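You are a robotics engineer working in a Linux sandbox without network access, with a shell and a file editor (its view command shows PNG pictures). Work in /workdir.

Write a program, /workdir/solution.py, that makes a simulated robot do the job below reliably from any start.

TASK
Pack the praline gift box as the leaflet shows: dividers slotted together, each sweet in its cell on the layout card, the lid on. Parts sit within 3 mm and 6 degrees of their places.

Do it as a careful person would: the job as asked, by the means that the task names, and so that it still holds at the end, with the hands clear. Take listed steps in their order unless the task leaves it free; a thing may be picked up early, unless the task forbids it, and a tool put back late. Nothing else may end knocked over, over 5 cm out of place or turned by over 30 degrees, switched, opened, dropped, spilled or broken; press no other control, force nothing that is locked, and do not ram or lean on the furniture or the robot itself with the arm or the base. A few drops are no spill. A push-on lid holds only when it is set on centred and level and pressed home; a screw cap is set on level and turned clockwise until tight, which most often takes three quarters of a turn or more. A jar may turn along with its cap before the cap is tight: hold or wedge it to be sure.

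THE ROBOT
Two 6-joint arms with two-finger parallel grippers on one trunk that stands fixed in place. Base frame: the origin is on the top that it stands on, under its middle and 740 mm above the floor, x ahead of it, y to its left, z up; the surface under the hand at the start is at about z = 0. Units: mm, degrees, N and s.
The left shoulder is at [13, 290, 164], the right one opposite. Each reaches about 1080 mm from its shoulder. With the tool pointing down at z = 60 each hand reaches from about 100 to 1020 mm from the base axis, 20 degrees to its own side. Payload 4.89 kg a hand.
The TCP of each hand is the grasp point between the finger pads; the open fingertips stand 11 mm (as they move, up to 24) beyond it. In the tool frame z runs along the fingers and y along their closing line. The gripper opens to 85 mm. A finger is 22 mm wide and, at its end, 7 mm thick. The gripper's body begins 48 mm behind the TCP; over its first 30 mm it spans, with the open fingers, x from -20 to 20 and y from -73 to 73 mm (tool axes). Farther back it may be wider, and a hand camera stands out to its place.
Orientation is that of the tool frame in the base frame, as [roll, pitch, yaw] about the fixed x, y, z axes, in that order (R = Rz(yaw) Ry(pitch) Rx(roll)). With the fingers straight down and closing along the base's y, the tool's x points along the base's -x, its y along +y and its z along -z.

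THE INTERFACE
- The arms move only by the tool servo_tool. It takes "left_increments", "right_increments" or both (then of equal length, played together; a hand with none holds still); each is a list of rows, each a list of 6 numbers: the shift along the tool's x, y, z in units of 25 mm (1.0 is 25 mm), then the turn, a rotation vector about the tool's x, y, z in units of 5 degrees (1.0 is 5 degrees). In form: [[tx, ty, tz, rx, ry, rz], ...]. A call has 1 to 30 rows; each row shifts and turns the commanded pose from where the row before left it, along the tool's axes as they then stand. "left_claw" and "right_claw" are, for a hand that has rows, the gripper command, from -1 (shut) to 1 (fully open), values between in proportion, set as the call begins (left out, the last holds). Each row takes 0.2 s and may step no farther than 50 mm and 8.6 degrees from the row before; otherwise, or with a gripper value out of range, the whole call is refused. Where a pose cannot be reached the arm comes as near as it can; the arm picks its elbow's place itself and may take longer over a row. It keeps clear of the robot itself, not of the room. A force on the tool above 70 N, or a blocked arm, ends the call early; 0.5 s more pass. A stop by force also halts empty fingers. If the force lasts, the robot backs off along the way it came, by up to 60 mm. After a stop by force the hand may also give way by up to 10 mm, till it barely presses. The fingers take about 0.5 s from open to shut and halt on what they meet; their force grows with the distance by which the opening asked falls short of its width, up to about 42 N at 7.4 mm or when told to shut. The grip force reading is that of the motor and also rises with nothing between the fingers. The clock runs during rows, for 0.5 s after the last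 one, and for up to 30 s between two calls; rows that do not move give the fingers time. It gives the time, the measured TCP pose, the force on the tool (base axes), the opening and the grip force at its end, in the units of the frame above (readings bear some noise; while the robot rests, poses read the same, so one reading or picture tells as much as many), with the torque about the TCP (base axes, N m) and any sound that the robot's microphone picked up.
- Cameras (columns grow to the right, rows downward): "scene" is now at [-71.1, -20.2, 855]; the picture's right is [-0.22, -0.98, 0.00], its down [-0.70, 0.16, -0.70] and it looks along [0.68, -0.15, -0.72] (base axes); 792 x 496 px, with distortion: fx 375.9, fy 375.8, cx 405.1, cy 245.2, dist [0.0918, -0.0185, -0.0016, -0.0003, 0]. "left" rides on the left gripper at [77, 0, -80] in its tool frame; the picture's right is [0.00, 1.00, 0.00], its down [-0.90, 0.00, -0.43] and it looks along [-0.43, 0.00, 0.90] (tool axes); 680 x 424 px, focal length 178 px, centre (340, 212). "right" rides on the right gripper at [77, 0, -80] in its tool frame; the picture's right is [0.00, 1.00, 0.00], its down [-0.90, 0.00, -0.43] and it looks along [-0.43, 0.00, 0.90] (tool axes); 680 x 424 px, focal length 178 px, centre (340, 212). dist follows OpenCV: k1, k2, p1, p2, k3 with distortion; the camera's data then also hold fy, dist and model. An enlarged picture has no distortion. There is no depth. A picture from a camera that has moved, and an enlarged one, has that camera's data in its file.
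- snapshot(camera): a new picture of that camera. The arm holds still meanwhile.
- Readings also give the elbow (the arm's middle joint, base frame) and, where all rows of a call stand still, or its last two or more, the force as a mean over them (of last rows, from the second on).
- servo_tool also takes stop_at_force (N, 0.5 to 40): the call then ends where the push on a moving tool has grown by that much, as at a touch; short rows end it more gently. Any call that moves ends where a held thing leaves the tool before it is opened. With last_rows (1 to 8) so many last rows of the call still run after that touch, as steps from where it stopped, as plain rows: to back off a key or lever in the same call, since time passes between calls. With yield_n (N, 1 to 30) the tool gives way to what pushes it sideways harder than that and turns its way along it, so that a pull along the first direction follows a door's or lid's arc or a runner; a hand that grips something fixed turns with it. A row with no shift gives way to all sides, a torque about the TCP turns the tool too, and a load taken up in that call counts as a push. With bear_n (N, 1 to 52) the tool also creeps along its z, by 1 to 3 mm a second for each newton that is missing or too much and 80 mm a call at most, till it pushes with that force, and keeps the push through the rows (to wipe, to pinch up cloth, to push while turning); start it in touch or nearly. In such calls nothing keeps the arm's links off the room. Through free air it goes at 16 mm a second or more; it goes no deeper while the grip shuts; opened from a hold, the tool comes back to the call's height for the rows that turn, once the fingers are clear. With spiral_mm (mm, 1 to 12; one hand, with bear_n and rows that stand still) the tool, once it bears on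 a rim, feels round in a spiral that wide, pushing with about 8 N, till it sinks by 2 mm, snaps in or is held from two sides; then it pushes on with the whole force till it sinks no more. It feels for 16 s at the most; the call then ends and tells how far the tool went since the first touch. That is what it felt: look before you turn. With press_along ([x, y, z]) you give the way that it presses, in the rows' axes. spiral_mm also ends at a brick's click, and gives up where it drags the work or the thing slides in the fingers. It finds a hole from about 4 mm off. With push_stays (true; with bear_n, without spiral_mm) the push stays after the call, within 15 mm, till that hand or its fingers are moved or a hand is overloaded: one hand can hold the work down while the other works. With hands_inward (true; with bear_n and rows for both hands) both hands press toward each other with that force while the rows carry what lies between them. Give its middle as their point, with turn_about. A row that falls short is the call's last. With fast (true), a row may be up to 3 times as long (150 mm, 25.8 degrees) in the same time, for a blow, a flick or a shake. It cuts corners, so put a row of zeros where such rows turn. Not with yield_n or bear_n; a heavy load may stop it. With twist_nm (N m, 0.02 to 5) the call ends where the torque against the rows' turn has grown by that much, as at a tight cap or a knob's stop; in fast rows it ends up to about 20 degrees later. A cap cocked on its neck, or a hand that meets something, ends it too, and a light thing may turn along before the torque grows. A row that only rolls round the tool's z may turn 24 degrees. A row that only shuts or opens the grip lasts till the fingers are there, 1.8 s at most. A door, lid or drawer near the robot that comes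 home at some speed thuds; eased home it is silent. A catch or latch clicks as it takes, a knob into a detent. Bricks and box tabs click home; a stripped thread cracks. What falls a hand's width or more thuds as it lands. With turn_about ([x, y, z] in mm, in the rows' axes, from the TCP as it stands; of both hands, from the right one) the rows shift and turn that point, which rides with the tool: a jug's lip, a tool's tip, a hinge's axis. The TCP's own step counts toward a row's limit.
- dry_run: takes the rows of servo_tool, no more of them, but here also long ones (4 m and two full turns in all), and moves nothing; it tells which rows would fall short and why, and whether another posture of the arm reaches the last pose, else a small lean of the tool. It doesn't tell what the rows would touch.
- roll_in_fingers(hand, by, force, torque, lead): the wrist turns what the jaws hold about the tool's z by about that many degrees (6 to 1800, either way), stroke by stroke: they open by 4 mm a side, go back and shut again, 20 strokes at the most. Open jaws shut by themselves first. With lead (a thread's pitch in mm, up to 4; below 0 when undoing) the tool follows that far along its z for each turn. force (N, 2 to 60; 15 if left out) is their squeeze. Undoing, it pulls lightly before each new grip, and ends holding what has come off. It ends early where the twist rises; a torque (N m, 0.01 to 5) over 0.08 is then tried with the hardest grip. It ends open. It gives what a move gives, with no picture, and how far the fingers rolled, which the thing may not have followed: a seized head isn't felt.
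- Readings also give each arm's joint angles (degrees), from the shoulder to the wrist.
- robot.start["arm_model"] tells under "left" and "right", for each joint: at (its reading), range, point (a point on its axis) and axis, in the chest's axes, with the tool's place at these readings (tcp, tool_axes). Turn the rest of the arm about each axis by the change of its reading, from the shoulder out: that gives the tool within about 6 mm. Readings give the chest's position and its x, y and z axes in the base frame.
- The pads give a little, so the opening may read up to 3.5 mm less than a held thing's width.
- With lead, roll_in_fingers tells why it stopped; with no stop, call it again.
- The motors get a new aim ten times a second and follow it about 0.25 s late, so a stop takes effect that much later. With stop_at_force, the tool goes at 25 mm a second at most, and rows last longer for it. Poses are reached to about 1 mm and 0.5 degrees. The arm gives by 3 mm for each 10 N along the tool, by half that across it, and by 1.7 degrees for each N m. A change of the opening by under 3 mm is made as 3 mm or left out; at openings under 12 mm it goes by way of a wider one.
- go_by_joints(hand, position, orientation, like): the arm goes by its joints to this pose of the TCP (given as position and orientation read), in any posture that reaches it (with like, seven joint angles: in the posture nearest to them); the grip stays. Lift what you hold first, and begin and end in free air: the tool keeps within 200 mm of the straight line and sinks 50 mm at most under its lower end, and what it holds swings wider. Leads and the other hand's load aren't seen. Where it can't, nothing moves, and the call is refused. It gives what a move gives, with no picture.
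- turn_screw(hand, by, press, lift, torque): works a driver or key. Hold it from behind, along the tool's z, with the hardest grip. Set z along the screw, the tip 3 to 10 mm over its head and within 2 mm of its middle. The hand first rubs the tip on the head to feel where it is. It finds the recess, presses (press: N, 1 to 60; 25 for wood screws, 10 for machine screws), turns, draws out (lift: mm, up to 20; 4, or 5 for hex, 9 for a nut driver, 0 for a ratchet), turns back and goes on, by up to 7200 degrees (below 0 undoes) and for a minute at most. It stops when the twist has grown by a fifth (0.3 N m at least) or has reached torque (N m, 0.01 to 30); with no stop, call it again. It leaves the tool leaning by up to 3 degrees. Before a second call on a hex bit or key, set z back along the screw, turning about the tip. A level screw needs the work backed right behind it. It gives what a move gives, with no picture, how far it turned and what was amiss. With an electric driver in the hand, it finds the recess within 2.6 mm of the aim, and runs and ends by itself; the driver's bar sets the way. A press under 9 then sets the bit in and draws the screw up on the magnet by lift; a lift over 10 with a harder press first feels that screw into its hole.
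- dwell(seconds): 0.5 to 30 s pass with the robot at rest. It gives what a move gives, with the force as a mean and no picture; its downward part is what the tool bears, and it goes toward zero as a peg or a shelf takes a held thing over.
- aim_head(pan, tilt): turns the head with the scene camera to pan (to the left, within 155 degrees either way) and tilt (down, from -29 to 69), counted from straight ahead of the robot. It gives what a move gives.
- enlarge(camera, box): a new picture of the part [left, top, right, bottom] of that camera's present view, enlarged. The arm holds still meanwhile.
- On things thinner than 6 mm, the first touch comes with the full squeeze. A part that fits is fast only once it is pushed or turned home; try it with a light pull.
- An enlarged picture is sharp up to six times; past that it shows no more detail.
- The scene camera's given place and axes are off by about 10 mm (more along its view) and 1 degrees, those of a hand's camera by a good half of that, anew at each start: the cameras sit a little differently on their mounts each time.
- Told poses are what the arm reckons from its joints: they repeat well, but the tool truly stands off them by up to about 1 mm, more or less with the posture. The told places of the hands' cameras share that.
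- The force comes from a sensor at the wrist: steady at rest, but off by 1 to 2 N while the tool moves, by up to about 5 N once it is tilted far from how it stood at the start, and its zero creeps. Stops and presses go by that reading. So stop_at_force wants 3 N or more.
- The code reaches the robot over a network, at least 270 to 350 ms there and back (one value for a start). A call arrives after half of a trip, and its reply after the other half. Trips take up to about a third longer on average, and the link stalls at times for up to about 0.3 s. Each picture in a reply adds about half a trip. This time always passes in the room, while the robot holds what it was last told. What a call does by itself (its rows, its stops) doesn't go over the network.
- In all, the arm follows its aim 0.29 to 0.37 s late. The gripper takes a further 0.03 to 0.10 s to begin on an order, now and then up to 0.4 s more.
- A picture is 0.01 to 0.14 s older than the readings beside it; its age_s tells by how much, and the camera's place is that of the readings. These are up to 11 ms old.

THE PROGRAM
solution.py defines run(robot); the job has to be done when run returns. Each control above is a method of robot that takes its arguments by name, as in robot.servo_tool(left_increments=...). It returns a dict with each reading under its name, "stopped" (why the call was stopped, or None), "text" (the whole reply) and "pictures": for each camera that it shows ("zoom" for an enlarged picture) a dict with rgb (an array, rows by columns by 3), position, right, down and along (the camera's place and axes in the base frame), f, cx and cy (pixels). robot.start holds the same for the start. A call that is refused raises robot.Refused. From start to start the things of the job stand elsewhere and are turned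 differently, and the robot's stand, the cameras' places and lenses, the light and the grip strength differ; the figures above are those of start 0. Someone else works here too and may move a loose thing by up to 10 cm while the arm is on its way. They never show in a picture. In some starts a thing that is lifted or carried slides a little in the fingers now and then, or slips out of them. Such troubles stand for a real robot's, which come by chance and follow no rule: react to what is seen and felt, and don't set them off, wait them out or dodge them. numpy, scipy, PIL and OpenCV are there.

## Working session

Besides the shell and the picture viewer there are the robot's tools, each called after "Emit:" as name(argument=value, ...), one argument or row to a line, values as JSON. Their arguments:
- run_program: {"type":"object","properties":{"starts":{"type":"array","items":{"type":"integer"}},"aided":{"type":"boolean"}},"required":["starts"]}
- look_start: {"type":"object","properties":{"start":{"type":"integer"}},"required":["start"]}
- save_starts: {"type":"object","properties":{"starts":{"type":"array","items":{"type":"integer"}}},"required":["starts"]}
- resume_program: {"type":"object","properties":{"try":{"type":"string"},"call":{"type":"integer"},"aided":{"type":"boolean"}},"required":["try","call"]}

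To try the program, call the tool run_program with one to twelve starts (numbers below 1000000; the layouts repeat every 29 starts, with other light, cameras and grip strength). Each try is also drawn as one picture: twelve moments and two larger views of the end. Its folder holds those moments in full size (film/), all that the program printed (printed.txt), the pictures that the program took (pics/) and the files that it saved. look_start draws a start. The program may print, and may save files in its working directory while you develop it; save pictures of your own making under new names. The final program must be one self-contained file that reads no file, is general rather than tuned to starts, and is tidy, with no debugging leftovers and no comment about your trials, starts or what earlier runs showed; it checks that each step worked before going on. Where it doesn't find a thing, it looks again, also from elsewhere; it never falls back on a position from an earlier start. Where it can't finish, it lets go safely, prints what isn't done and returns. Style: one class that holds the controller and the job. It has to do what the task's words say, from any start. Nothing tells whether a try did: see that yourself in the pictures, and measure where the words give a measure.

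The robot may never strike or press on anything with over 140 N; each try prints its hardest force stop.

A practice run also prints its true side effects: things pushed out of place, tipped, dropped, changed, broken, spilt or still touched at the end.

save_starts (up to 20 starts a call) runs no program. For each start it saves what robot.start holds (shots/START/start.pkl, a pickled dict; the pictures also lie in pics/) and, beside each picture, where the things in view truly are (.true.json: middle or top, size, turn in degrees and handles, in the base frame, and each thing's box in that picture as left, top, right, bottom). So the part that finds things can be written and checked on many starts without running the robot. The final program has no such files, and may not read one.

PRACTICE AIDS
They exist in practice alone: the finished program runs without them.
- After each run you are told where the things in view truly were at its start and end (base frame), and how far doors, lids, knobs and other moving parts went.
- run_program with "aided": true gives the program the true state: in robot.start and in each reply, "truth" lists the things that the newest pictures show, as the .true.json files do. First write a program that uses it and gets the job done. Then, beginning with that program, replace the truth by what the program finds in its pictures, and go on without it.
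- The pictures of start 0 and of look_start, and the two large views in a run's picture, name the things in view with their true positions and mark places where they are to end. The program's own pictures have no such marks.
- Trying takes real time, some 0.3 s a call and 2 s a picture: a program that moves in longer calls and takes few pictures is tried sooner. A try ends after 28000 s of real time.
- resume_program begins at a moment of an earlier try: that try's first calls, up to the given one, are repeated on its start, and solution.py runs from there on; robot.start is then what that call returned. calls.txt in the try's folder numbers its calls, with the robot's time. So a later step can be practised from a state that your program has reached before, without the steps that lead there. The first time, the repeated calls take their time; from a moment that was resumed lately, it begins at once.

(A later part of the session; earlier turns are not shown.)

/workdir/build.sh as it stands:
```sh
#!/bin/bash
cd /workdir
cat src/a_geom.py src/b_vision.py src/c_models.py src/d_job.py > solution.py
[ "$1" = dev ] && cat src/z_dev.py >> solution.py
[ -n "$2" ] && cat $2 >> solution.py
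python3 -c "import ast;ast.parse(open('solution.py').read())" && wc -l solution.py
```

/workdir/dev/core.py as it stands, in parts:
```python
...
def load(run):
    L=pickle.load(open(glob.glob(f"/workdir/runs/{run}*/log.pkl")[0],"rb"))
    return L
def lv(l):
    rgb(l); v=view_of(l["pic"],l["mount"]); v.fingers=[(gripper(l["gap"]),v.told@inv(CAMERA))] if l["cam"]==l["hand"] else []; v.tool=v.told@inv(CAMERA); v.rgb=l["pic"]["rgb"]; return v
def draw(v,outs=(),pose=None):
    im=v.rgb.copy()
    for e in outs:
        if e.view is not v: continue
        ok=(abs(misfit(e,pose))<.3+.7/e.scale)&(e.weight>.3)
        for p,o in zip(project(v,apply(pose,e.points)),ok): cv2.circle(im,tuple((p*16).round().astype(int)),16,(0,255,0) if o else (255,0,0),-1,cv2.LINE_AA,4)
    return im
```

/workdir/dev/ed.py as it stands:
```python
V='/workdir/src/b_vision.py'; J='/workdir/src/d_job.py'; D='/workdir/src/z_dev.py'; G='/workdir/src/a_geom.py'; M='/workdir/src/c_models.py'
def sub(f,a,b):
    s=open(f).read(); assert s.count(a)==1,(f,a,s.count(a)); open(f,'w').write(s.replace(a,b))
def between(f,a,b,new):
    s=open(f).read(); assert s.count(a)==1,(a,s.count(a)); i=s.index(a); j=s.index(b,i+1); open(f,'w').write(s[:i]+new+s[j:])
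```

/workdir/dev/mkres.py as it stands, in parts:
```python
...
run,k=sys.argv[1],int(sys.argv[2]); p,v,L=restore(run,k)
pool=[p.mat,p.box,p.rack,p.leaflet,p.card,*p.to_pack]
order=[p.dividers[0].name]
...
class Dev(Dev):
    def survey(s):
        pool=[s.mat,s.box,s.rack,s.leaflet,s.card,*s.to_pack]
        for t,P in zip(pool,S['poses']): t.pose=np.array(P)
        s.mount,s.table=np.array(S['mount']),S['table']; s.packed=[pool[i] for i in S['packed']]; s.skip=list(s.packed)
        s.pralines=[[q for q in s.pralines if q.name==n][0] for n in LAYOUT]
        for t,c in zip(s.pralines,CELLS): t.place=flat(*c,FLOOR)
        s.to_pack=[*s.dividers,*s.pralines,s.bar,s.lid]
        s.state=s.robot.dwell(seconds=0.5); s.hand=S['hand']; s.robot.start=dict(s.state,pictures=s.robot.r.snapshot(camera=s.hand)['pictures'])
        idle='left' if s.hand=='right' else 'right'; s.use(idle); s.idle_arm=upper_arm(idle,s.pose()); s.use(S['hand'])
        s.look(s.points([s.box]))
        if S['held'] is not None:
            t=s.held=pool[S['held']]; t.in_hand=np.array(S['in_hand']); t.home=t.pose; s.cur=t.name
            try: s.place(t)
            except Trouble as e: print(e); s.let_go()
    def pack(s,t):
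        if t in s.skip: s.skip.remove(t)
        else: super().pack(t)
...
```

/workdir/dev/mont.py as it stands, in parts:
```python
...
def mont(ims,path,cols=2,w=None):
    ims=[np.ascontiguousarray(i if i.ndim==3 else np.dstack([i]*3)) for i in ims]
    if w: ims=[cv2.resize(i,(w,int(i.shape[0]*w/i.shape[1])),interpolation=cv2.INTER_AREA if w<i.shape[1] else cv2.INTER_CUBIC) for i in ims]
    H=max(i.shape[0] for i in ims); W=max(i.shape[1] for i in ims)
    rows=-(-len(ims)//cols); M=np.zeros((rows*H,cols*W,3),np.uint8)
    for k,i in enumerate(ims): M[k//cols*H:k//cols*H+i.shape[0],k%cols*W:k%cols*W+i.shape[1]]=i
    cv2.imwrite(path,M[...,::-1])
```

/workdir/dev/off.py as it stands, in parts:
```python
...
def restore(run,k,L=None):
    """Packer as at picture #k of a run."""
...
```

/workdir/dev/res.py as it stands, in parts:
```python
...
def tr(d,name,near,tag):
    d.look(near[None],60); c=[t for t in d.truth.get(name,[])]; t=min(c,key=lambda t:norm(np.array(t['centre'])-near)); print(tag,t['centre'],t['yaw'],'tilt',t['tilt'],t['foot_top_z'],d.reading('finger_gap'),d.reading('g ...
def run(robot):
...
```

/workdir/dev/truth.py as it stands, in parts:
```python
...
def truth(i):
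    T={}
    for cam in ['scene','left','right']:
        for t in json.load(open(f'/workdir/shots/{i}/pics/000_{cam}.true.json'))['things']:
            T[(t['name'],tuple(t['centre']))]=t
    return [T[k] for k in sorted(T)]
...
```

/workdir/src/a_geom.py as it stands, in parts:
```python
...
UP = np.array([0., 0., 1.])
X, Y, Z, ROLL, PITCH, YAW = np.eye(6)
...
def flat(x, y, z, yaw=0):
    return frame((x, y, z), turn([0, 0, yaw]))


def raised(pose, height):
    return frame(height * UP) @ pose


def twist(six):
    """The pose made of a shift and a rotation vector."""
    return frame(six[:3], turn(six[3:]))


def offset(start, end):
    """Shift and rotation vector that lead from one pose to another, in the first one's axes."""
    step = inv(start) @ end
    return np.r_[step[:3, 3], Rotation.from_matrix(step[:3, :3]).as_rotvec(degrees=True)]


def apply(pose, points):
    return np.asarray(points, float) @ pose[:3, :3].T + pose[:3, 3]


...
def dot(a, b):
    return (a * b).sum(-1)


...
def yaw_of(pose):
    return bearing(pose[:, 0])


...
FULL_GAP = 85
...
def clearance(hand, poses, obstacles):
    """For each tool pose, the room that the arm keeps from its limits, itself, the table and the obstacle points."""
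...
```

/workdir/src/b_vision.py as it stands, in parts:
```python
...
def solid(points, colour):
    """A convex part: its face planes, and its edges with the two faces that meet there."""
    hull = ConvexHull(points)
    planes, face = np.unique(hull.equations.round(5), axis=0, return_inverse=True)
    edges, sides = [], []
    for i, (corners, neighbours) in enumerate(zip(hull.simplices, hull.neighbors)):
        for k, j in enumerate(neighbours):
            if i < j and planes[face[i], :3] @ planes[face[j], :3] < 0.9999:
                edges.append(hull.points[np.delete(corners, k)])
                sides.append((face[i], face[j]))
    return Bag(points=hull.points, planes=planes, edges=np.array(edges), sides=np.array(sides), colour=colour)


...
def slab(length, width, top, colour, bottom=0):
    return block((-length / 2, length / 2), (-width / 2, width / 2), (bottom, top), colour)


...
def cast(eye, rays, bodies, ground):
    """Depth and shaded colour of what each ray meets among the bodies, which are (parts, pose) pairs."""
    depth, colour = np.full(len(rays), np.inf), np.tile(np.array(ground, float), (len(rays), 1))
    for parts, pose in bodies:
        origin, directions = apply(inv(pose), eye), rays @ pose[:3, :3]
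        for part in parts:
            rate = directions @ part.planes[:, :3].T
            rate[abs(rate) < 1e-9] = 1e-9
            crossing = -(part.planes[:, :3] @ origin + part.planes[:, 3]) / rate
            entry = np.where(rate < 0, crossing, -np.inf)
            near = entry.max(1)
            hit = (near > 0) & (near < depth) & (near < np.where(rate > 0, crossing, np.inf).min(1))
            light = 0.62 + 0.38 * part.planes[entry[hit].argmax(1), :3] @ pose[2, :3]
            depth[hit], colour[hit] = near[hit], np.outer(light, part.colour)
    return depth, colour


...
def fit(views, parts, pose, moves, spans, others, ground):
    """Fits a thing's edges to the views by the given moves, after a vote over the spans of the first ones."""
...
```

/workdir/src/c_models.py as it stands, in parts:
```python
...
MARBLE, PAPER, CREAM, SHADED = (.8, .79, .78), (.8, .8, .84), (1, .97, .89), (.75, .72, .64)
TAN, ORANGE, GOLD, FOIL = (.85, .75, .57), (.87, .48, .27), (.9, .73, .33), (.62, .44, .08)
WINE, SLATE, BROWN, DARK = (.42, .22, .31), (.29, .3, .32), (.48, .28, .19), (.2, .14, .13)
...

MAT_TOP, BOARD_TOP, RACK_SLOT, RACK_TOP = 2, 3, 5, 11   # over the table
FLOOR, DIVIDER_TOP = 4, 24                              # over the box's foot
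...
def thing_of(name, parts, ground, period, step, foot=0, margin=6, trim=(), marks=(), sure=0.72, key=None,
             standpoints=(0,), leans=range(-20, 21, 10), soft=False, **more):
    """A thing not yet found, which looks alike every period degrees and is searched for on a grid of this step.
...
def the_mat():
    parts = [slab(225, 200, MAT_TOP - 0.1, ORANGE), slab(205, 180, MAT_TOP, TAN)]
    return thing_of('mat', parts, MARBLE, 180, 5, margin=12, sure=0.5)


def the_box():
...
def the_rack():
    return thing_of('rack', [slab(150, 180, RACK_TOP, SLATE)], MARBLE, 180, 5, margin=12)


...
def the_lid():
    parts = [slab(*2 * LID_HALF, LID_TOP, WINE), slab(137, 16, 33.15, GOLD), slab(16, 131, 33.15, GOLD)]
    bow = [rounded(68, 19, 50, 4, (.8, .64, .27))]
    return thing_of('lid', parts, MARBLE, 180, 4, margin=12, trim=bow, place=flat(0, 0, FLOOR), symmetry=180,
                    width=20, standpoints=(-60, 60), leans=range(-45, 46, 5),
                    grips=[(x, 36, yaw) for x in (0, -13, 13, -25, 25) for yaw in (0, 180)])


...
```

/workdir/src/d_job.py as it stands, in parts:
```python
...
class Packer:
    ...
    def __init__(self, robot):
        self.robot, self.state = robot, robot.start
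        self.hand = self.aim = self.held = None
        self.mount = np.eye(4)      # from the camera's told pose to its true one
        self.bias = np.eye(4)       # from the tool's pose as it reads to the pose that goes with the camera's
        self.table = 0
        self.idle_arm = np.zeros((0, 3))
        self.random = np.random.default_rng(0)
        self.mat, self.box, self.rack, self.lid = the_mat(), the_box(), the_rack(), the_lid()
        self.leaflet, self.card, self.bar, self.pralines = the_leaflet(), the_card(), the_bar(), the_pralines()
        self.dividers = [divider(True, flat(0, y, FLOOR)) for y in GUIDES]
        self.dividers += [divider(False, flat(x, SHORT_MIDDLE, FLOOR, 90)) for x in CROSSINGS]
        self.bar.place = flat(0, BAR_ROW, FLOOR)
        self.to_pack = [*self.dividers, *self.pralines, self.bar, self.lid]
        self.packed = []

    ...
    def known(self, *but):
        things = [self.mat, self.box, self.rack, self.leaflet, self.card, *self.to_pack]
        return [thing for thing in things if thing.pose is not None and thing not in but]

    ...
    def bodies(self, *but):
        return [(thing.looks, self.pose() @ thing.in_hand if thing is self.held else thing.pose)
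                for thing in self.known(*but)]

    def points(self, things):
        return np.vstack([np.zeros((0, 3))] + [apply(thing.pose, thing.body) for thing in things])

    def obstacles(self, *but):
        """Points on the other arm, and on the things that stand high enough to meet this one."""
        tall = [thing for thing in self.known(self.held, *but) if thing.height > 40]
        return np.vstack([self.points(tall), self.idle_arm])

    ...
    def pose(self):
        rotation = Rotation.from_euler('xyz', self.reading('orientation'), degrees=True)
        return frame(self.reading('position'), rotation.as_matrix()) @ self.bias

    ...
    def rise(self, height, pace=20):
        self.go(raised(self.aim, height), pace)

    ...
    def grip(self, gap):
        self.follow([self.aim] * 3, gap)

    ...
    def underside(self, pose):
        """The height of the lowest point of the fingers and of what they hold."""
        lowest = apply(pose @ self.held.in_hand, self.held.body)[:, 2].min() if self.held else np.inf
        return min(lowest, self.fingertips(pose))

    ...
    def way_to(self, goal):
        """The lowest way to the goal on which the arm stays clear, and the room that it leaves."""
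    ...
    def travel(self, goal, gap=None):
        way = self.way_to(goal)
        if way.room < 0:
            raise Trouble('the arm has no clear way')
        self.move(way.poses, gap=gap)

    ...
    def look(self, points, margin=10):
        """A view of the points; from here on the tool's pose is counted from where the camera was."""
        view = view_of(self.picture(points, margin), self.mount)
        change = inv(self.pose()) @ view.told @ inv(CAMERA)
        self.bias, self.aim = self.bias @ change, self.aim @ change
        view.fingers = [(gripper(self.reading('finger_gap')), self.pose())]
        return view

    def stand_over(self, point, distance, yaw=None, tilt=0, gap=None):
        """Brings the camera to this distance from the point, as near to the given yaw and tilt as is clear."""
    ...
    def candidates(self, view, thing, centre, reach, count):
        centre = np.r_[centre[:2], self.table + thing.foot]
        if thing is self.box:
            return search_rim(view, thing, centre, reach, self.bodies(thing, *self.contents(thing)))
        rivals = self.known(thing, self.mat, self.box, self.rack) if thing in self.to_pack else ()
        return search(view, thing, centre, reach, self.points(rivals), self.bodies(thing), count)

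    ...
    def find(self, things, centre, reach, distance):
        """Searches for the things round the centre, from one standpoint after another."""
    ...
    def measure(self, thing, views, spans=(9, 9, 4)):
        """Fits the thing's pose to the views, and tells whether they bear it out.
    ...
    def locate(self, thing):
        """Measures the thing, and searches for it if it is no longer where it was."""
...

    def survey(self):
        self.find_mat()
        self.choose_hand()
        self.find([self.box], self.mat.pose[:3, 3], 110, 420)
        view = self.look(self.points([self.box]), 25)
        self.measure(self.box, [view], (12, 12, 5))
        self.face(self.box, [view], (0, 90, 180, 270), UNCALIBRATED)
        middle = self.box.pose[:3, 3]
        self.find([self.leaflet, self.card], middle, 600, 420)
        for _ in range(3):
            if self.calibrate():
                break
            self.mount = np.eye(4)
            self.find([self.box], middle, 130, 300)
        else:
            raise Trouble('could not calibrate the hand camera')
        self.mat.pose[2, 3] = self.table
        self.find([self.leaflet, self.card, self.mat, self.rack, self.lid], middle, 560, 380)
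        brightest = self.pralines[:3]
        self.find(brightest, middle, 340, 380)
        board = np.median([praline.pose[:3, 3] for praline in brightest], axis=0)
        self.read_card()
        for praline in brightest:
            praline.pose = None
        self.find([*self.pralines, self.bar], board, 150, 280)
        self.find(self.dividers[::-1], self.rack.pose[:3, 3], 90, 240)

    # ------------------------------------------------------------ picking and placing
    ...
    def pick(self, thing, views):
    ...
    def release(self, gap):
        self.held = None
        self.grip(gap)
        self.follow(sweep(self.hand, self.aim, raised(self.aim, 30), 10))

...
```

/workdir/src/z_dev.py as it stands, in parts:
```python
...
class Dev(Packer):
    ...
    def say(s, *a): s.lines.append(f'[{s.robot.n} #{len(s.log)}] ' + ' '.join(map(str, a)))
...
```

View /workdir/dev/a.png

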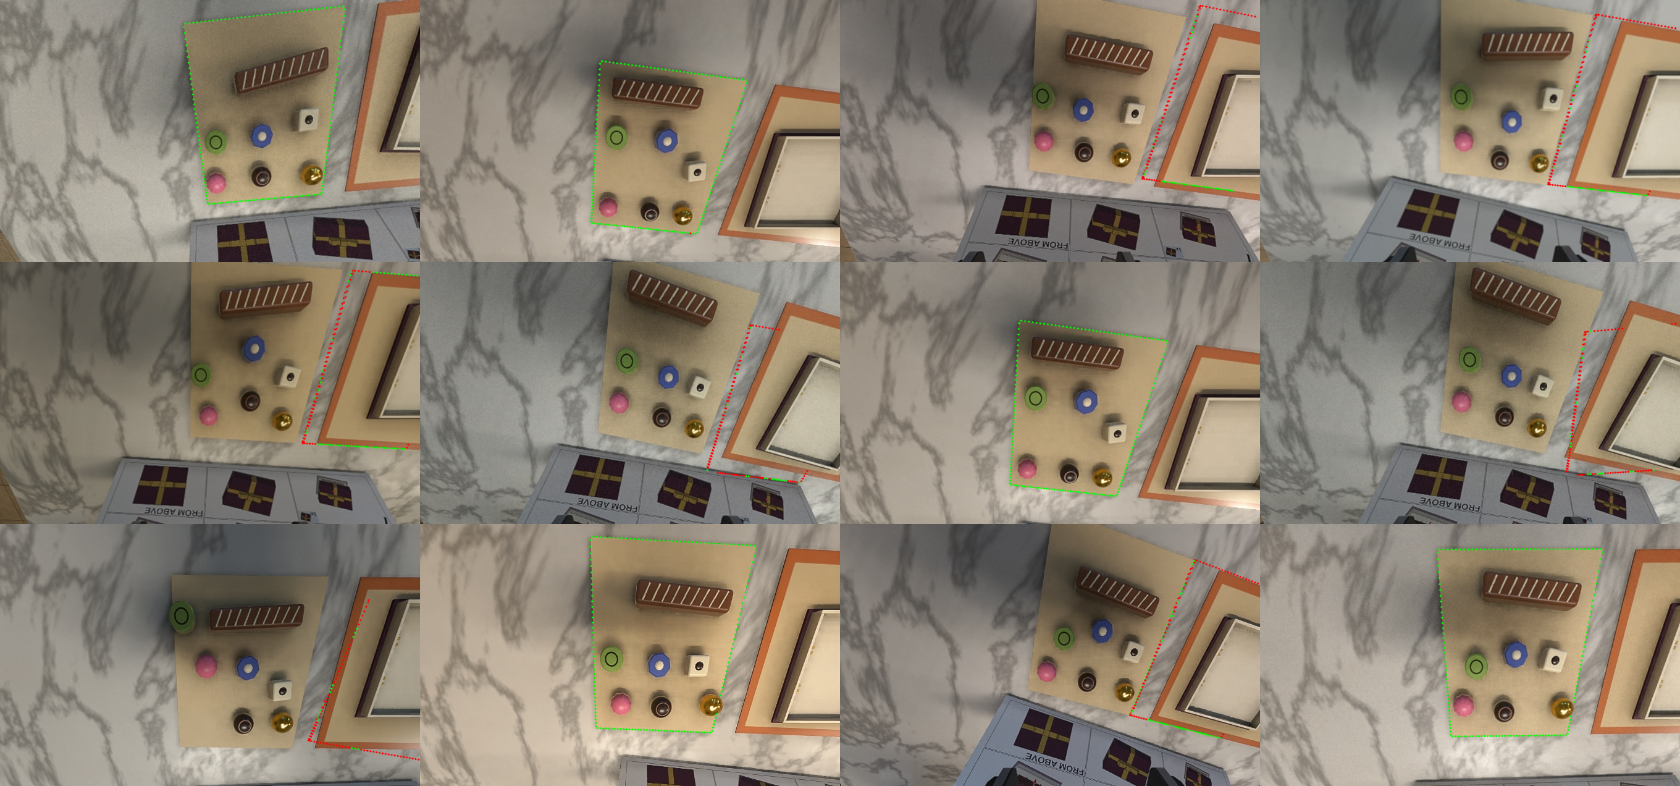

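```bash
cd /workdir/dev; cat > y1.py <<'E'
from off import *
import os,time
board=thing_of('board',[slab(170,200,BOARD_TOP,TAN)],MARBLE,180,5,margin=12)
ims=[]
for d in sorted(glob.glob('/workdir/runs/03[47]*')):
    run=os.path.basename(d); L=load(run); k=[i for i,l in enumerate(L) if l['tag']=='inspect'][0]+1
    p,_,_=restore(run,k,L); 
    finds=[i for i,l in enumerate(L[:k]) if l['tag']=='find' and 'raspberry praline' not in [n for n,_ in l['poses']] and 'lid' in [n for n,_ in l['poses']]]
    P=p.points([*p.pralines,p.bar]); P=apply(inv(p.mat.pose),P); c=(P.min(0)+P.max(0))/2; out=run
    p0=p.mat.pose@flat(c[0],c[1],0); t=time.time()
    v=lv(L[finds[-1]])
    r=fit([v],board.parts,p0,np.array([X,Y,YAW]),(40,40,3),p.bodies(),MARBLE)
    print(run,f'{r.support:.2f}',offset(p0,r.pose)[[0,1,5]].round(1),offset(p.mat.pose,r.pose)[[0,1,5]].round(1),round(time.time()-t,1))
    for th,kk in ((p.mat,k-13),(p.rack,k-5)):
        kk=finds[-1] if th is p.mat else [i for i,l in enumerate(L[:k]) if l['tag']=='find'][-1]
        v=lv(L[kk]); r=fit([v],th.parts,th.pose,np.array([X,Y,YAW]),(9,9,4),p.bodies(th),MARBLE); print('     ',th.name,f'{r.support:.2f}',offset(th.pose,r.pose)[[0,1,5]].round(1),end='')
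    print()
E
python3 y1.py
```

```text
034_start30 0.99 [-3.5 -9.7  0.1] [230.5   0.    0.1] 0.1
      mat 0.86 [-2.6 -0.9  0.2]      rack 0.50 [ 0.2 -2.7 -0.5]
034_start34 0.99 [ 5.8 -1.6  0.3] [-228.5   -1.7    0.3] 0.1
      mat 0.66 [4.1 1.5 0.5]      rack 0.48 [2.2 4.9 0.6]
034_start38 0.54 [-9.9 20.   0.5] [229.7  32.5   0.5] 0.1
      mat 0.89 [-3.1  0.2  0.6]      rack 0.48 [ 1.  -2.6  0. ]
034_start49 0.98 [ 3.2 -4.1  0.4] [230.8   3.8   0.4] 0.1
      mat 0.82 [-2.5  1.8  0.4]      rack 0.49 [ 0.4 -1.  -0.7]
034_start54 0.21 [-9.7 34.9  0.1] [231.2  38.2   0.1] 0.1
      mat 0.99 [-2.3  0.5  0. ]      rack 0.49 [ 1.2 -2.5 -0.6]
034_start56 0.98 [-0.4  0.2 -0.1] [231.5   1.9  -0.1] 0.1
      mat 0.98 [-1.9  1.8 -0. ]      rack 0.49 [ 2.5 -2.3 -0. ]
037_start34 0.99 [ 5.8 -1.6  0.3] [-228.9   -0.6    0.3] 0.1
      mat 0.65 [4.  2.2 0.5]      rack 0.48 [ 1.5  5.6 -0. ]
037_start56 0.98 [-0.5  0.5  0.1] [230.7   0.9   0.1] 0.1
      mat 0.96 [-2.8  0.1  0.2]      rack 0.51 [ 2.2 -1.4 -0.5]
037_start60 0.99 [-8.6  0.5  0.5] [230.    3.1   0.5] 0.1
      mat 0.96 [-3.3  0.8  0.5]      rack 0.48 [-3.4 -2.7 -0. ]
037_start61 0.99 [-4.4  7.5  0.4] [-229.5   -0.4    0.4] 0.1
      mat 0.75 [3.4 2.5 0.6]      rack 0.47 [0.3 5.5 0.7]
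037_start64 0.98 [ -0.  -14.9   0.4] [229.9   3.6   0.4] 0.1
      mat 0.94 [-3.5  1.4  0.5]      rack 0.48 [ 1.7 -2.  -0.6]
037_start68 0.99 [-1.2  0.1  0.4] [-229.8   -1.9    0.4] 0.1
      mat 0.86 [3.3 0.8 0.4]      rack 0.49 [-0.5  3.9  0.6]
037_start72 0.98 [-8.3 -6.1 -0.1] [231.1   0.5  -0.1] 0.1
      mat 0.78 [-2.1  0.3 -0. ]      rack 0.48 [ 0.7 -1.   0.5]
037_start75 0.70 [ 0.4 33.3  0.1] [230.6  37.9   0.1] 0.1
      mat 0.87 [-2.5  0.9  0.6]      rack 0.49 [ 0.5 -1.8  0. ]
```

```bash
cd /workdir/dev; cat > y2.py <<'E'
from off import *
import os,time
ims=[]
for run in ('037_start34','037_start56','037_start60','037_start64'):
    L=load(run); k=[i for i,l in enumerate(L) if l['tag']=='inspect'][0]+1
    p,_,_=restore(run,k,L); kk=[i for i,l in enumerate(L[:k]) if l['tag']=='find'][-1]; v=lv(L[kk]); res=[]
    for a in range(146,162,1):
      for b in (176,178,180,182):
        r=fit([v],[slab(a,b,12,SLATE)],p.rack.pose,np.array([X,Y,YAW]),(9,9,3),p.bodies(p.rack),MARBLE); res.append((r.support,a,b,r))
    res.sort(key=lambda x:-x[0]); r=res[0][3]; print(run,[(round(s,2),a,b) for s,a,b,_ in res[:5]],[offset(r.pose,d.pose)[:2].round(1) for d in p.dividers]); ims.append(draw(v,r.outlines,r.pose))
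mont(ims,'/workdir/dev/a.png',2)
E
python3 y2.py
```

```text
037_start34 [(np.float64(0.51), 152, 180), (np.float64(0.51), 148, 180), (np.float64(0.5), 148, 182), (np.float64(0.5), 146, 182), (np.float64(0.5), 147, 182)] [array([  3.3, -71.3]), array([  2.9, -27.5]), array([ 2.9, 16.5]), array([ 3.2, 60.7])]
037_start56 [(np.float64(0.52), 148, 182), (np.float64(0.52), 149, 182), (np.float64(0.52), 149, 180), (np.float64(0.51), 152, 182), (np.float64(0.51), 147, 182)] [array([-1.1, 72.4]), array([-1.1, 28.6]), array([ -1. , -15.6]), array([ -1. , -59.6])]
037_start60 [(np.float64(0.51), 148, 178), (np.float64(0.51), 149, 176), (np.float64(0.5), 146, 182), (np.float64(0.5), 149, 180), (np.float64(0.5), 146, 180)] [array([113.3, -24.3]), array([ 1.2, 26.5]), array([  1.6, -17.8]), array([  1.6, -61.7])]
037_start64 [(np.float64(0.51), 152, 180), (np.float64(0.51), 157, 180), (np.float64(0.5), 147, 182), (np.float64(0.5), 148, 182), (np.float64(0.5), 149, 182)] [array([ 89.1, -18.5]), array([-3. , 27.4]), array([ -2.6, -16.7]), array([ -3. , -60.8])]
```

View /workdir/dev/a.png

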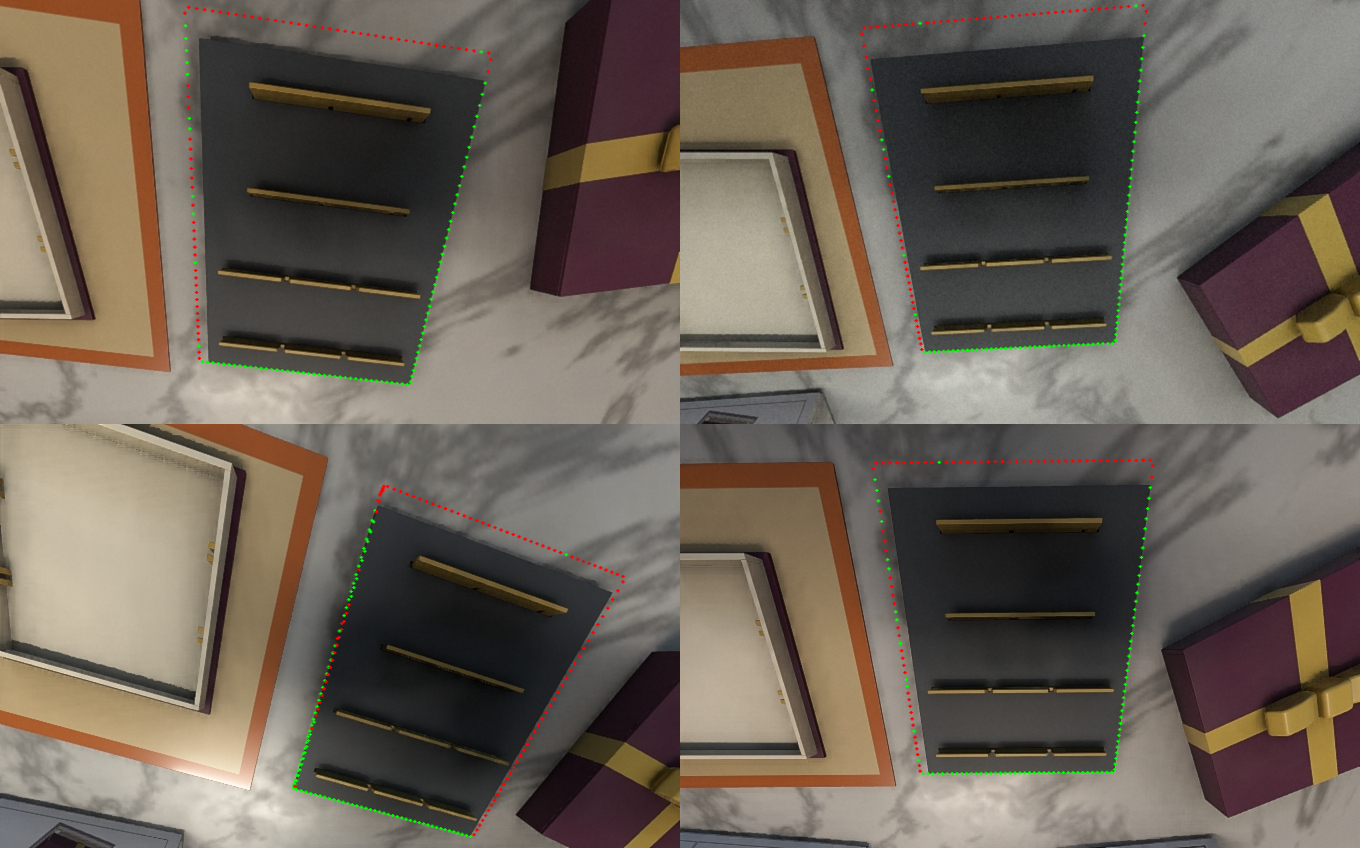

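```bash
cd /workdir/dev; sed -i 's/range(146,162,1)/range(140,147,1)/; s/(176,178,180,182)/(166,167,168,169,170)/' y2.py; python3 y2.py | sed 's/np.float64//g; s/array//g'; cd ..; grep -n "long divider" runs/037_start60/trace.txt | head -8 | cut -c1-200;  grep -n "long divider" runs/037_start64/trace.txt | head -8 | cut -c1-200
```

```text
037_start34 [((0.91), 145, 170), ((0.9), 146, 170), ((0.63), 145, 169), ((0.61), 146, 169), ((0.49), 144, 169)] [([  0.1, -66.2]), ([ -0.4, -22.4]), ([-0.4, 21.6]), ([-0.1, 65.8])]
037_start56 [((0.99), 146, 170), ((0.99), 145, 170), ((0.94), 146, 169), ((0.81), 145, 169), ((0.49), 144, 168)] [([ 0. , 66.4]), ([-0. , 22.5]), ([  0. , -21.6]), ([  0. , -65.7])]
037_start60 [((0.8), 145, 170), ((0.79), 145, 169), ((0.76), 146, 170), ((0.76), 146, 169), ((0.57), 141, 170)] [([112.1, -28.6]), ([-0. , 22.3]), ([  0.3, -21.9]), ([  0.3, -65.8])]
037_start64 [((0.99), 145, 170), ((0.99), 146, 170), ((0.91), 145, 169), ((0.91), 146, 169), ((0.5), 146, 168)] [([ 92.2, -23.7]), ([ 0.1, 22.4]), ([  0.4, -21.8]), ([  0. , -65.9])]
69:[81 #55] spot long divider 0.68 err [-0.1  0.4  0.3  0. ]; 0.67 err [-1.2  0.3  0.3  0. ]
70:[82 #56]   recog long divider 0.73 err [-0.1  0.4  0.3  0. ]
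71:[82 #56] spot long divider 0.32 err [   3.3 -108.2    0.3   -1.4]; 0.28 err [ -28.3 -109.7    0.3    5.2]
72:[84 #57] spot long divider 0.40 err [83.3 15.6  0.3 77.9]; 0.32 err [-73.1   5.3   0.3 -85.9]
73:[85 #58]   recog long divider 0.36 err [83.1 17.6  0.3 77.6]
74:[87 #59] spot long divider 0.64 err [112.  -50.2   0.3  89.7]; 0.61 err [-0.1  0.8  0.3 -0.4]
75:[88 #60]   recog long divider 0.64 err [112.  -50.4   0.3  89.7]
76:[88 #60] ===== long divider
51:[57 #37] spot long divider 0.68 err [-0.5  1.3  0.6 -0. ]; 0.63 err [-3.3  1.3  0.6 -0. ]
52:[58 #38]   recog long divider 0.71 err [-0.1  1.3  0.6 -0. ]
53:[58 #38] spot long divider 0.61 err [ 92.1 -42.2   0.6  88.6]; 0.61 err [ 92.1 -31.8   0.6  88.6]
54:[59 #39]   recog long divider 0.57 err [ 92.  -44.7   0.6  88.6]
55:[59 #39] ===== long divider
56:[63 #41]   recog long divider 0.54 err [ 91.9 -47.2   0.6  87.9]
57:[63 #41]   recog long divider 0.25 err [ 89.5 -51.2   0.6  -9.4]
58:[65 #42] spot long divider 0.58 err [-0.7  2.   0.6 -0.7]; 0.30 err [-72.4 -42.3   0.6  85.5]
```

```bash
cd /workdir/dev; cat > e1.py <<'E'
from ed import *
sub(M,"MAT_TOP, BOARD_TOP, RACK_SLOT, RACK_TOP = 2, 3, 5, 11 ","MAT_TOP, BOARD_TOP, RACK_SLOT, RACK_TOP = 2, 3, 5, 12 ")
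sub(M,"""[slab(150, 180, RACK_TOP, SLATE)], MARBLE, 180, 5, margin=12)
""","""[slab(145, 170, RACK_TOP, SLATE)], MARBLE, 180, 5, margin=12)


def the_board():
    return thing_of('board', [slab(170, 200, BOARD_TOP, TAN)], MARBLE, 180, 5)
""")
sub(J,"""        self.mat, self.box, self.rack, self.lid = the_mat(), the_box(), the_rack(), the_lid()
""","""        self.mat, self.board, self.rack = the_mat(), the_board(), the_rack()
        self.box, self.lid = the_box(), the_lid()
""")
sub(J,"things = [self.mat, self.box, self.rack, self.leaflet,","things = [self.mat, self.board, self.rack, self.box, self.leaflet,")
sub(J,"self.known(thing, self.mat, self.box, self.rack) if","self.known(thing, self.mat, self.board, self.rack, self.box) if")
sub(J,"""        self.find(self.dividers[::-1], self.rack.pose[:3, 3], 90, 240)
""","""        self.measure_surfaces()
        self.find(self.dividers[::-1], self.rack.pose[:3, 3], 90, 240)
""")
sub(J,"""    def survey(self):
""","""    def measure_surfaces(self):
        \"\"\"Measures the mat, the rack and the board, which lies under the sweets and in line with the mat.\"\"\"
        sweets = self.points([*self.pralines, self.bar])
        self.board.pose = flat(*np.mean([sweets.min(0), sweets.max(0)], 0)[:2], self.table, yaw_of(self.mat.pose))
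        for surface in (self.board, self.mat, self.rack):
            for spin in (-90, 90, 0):
                self.stand_over(surface.pose[:3, 3], 300, yaw_of(self.box.pose) + spin)
                if self.measure(surface, [self.look(self.points([surface]), 50)], (45, 45, 4)):
                    break

    def survey(self):
""")
sub(J,"""        board = np.median([praline.pose[:3, 3] for praline in brightest], axis=0)
""","""        among_sweets = np.median([praline.pose[:3, 3] for praline in brightest], axis=0)
""")
sub(J,"self.bar], board, 150, 280)","self.bar], among_sweets, 150, 280)")
sub(V,"""    for parts, pose in bodies:
        origin, directions = apply(inv(pose), eye), rays @ pose[:3, :3]
        for part in parts:
            rate = directions @ part.planes[:, :3].T
""","""    for parts, pose in bodies:
        origin, directions = apply(inv(pose), eye), rays @ pose[:3, :3]
        for part in parts:
            middle = part.middle - origin
            close = np.flatnonzero(middle @ middle - (directions @ middle) ** 2 / squares < part.radius ** 2)
            if not len(close):
                continue
            rate = directions[close] @ part.planes[:, :3].T
""")
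sub(V,"""            hit = (near > 0) & (near < depth) & (near < np.where(rate > 0, crossing, np.inf).min(1))
""","""            hit = (near > 0) & (near < depth[close]) & (near < np.where(rate > 0, crossing, np.inf).min(1))
""")
sub(V,"depth[hit], colour[hit] = near[hit]","depth[close[hit]], colour[close[hit]] = near[hit]")
sub(V,"""(len(rays), 1))
    for parts""","""(len(rays), 1))
    squares = dot(rays, rays)
    for parts""")
sub(V,"""    return Bag(points=hull.points, planes=planes, edges=np.array(edges), sides=np.array(sides), colour=colour)
""","""    middle = hull.points.mean(0)
    return Bag(points=hull.points, planes=planes, edges=np.array(edges), sides=np.array(sides), colour=colour,
               middle=middle, radius=norm(hull.points - middle, axis=1).max())
""")
E
python3 e1.py
sed -i 's/pool=\[p.mat,p.box,p.rack,p.leaflet,p.card,\*p.to_pack\]/pool=[p.mat,p.box,p.rack,p.leaflet,p.card,*p.to_pack,p.board]/' off.py mkres.py
sed -i 's/pool=\[s.mat,s.box,s.rack,s.leaflet,s.card,\*s.to_pack\]/pool=[s.mat,s.box,s.rack,s.leaflet,s.card,*s.to_pack,s.board]/' mkres.py
cat > drop.py <<'E'

class Dev(Dev):
    def tour(s, point, reach, tag):
        for spin, aside in ((0, -110), (0, 110), (90, 110), (90, -110)):
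            yaw = s.tour_yaw + spin
            s.stand_over(apply(flat(*point, yaw), (0, aside, 0)), 170, yaw, gap=FULL_GAP)
            s.look(point[None], reach); s.log[-1]['tag'] = tag; s.log[-1]['point'] = point; s.log[-1]['idx'] = s.to_pack.index(s.th); s.log[-1]['true'] = s.mine()
    def mine(s):
        c = s.truth[s.th.name]; others = [t.pose[:3, 3] + 10 * UP for t in s.known(s.th) if t.name == s.th.name]
        return max(c, key=lambda t: min([norm(o - t['centre']) for o in others] + [99]) - 0.01 * norm(s.th.pose[:3, 3] - t['centre']))
    def run(s):
        s.survey(); R = np.random.default_rng(int(s.box.pose[0, 3] * 100)); even = R.random() < 0.5
        if even:
            for t in s.dividers: s.pack(t)
        order = [*s.pralines, s.bar]; R.shuffle(order)
        for t in ([] if even else s.dividers) + order:
            s.th = t; s.cur = t.name; s.say('=====', t.name)
            try:
                s.pick(t, s.locate(t))
                for _ in range(300):
                    xy = R.uniform([-70, -60], [70, 60]) if R.random() < 0.6 else R.uniform([-260, -70], [200, 70])
                    at = apply(s.box.pose, (*xy, 0)); near = s.points([o for o in s.known(t) if o in s.to_pack and o not in s.packed])
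                    if norm((near - at)[:, :2], axis=1).min() < t.radius + 12 - _ / 10: continue
                    P = flat(*at, yaw_of(s.pose() @ t.in_hand) + R.uniform(-50, 50)) @ twist(np.r_[0, 0, 0, R.uniform(-30, 30), R.uniform(-40, 40) * (0.3 if t.radius > 30 else 1), 0]) @ inv(t.in_hand)
                    P = raised(P, s.table + R.uniform(28, 45) - s.underside(P))
                    if clearance(s.hand, [P], s.obstacles())[0] > 15 and s.way_to(P).room > 5: break
                s.travel(P); t.pose = s.pose() @ t.in_hand; s.held = None; s.grip(t.width + 14); s.rise(30)
            except Trouble as e:
                print(t.name, e); t.pose = s.pose() @ t.in_hand if s.held else t.pose; s.held = None; s.release(50)
            s.tour_yaw = yaw_of(s.aim)
            try:
                s.tour(np.r_[t.pose[:2, 3], 10], 120, 'wide'); m = s.mine(); s.tour(np.array(m['centre']), t.radius + 15, 'close'); m = s.mine()
                print(t.name, m['centre'], m['yaw'], m['tilt'], m['foot_top_z'], apply(inv(s.box.pose), m['centre']).round(), round(norm(t.pose[:2, 3] - m['centre'][:2])))
                t.pose = flat(*m['centre'][:2], m['foot_top_z'][0], m['yaw'])
            except Trouble as e: print(e)
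E
cd ..; ./build.sh dev dev/drop.py
```

```text
1491 solution.py
```

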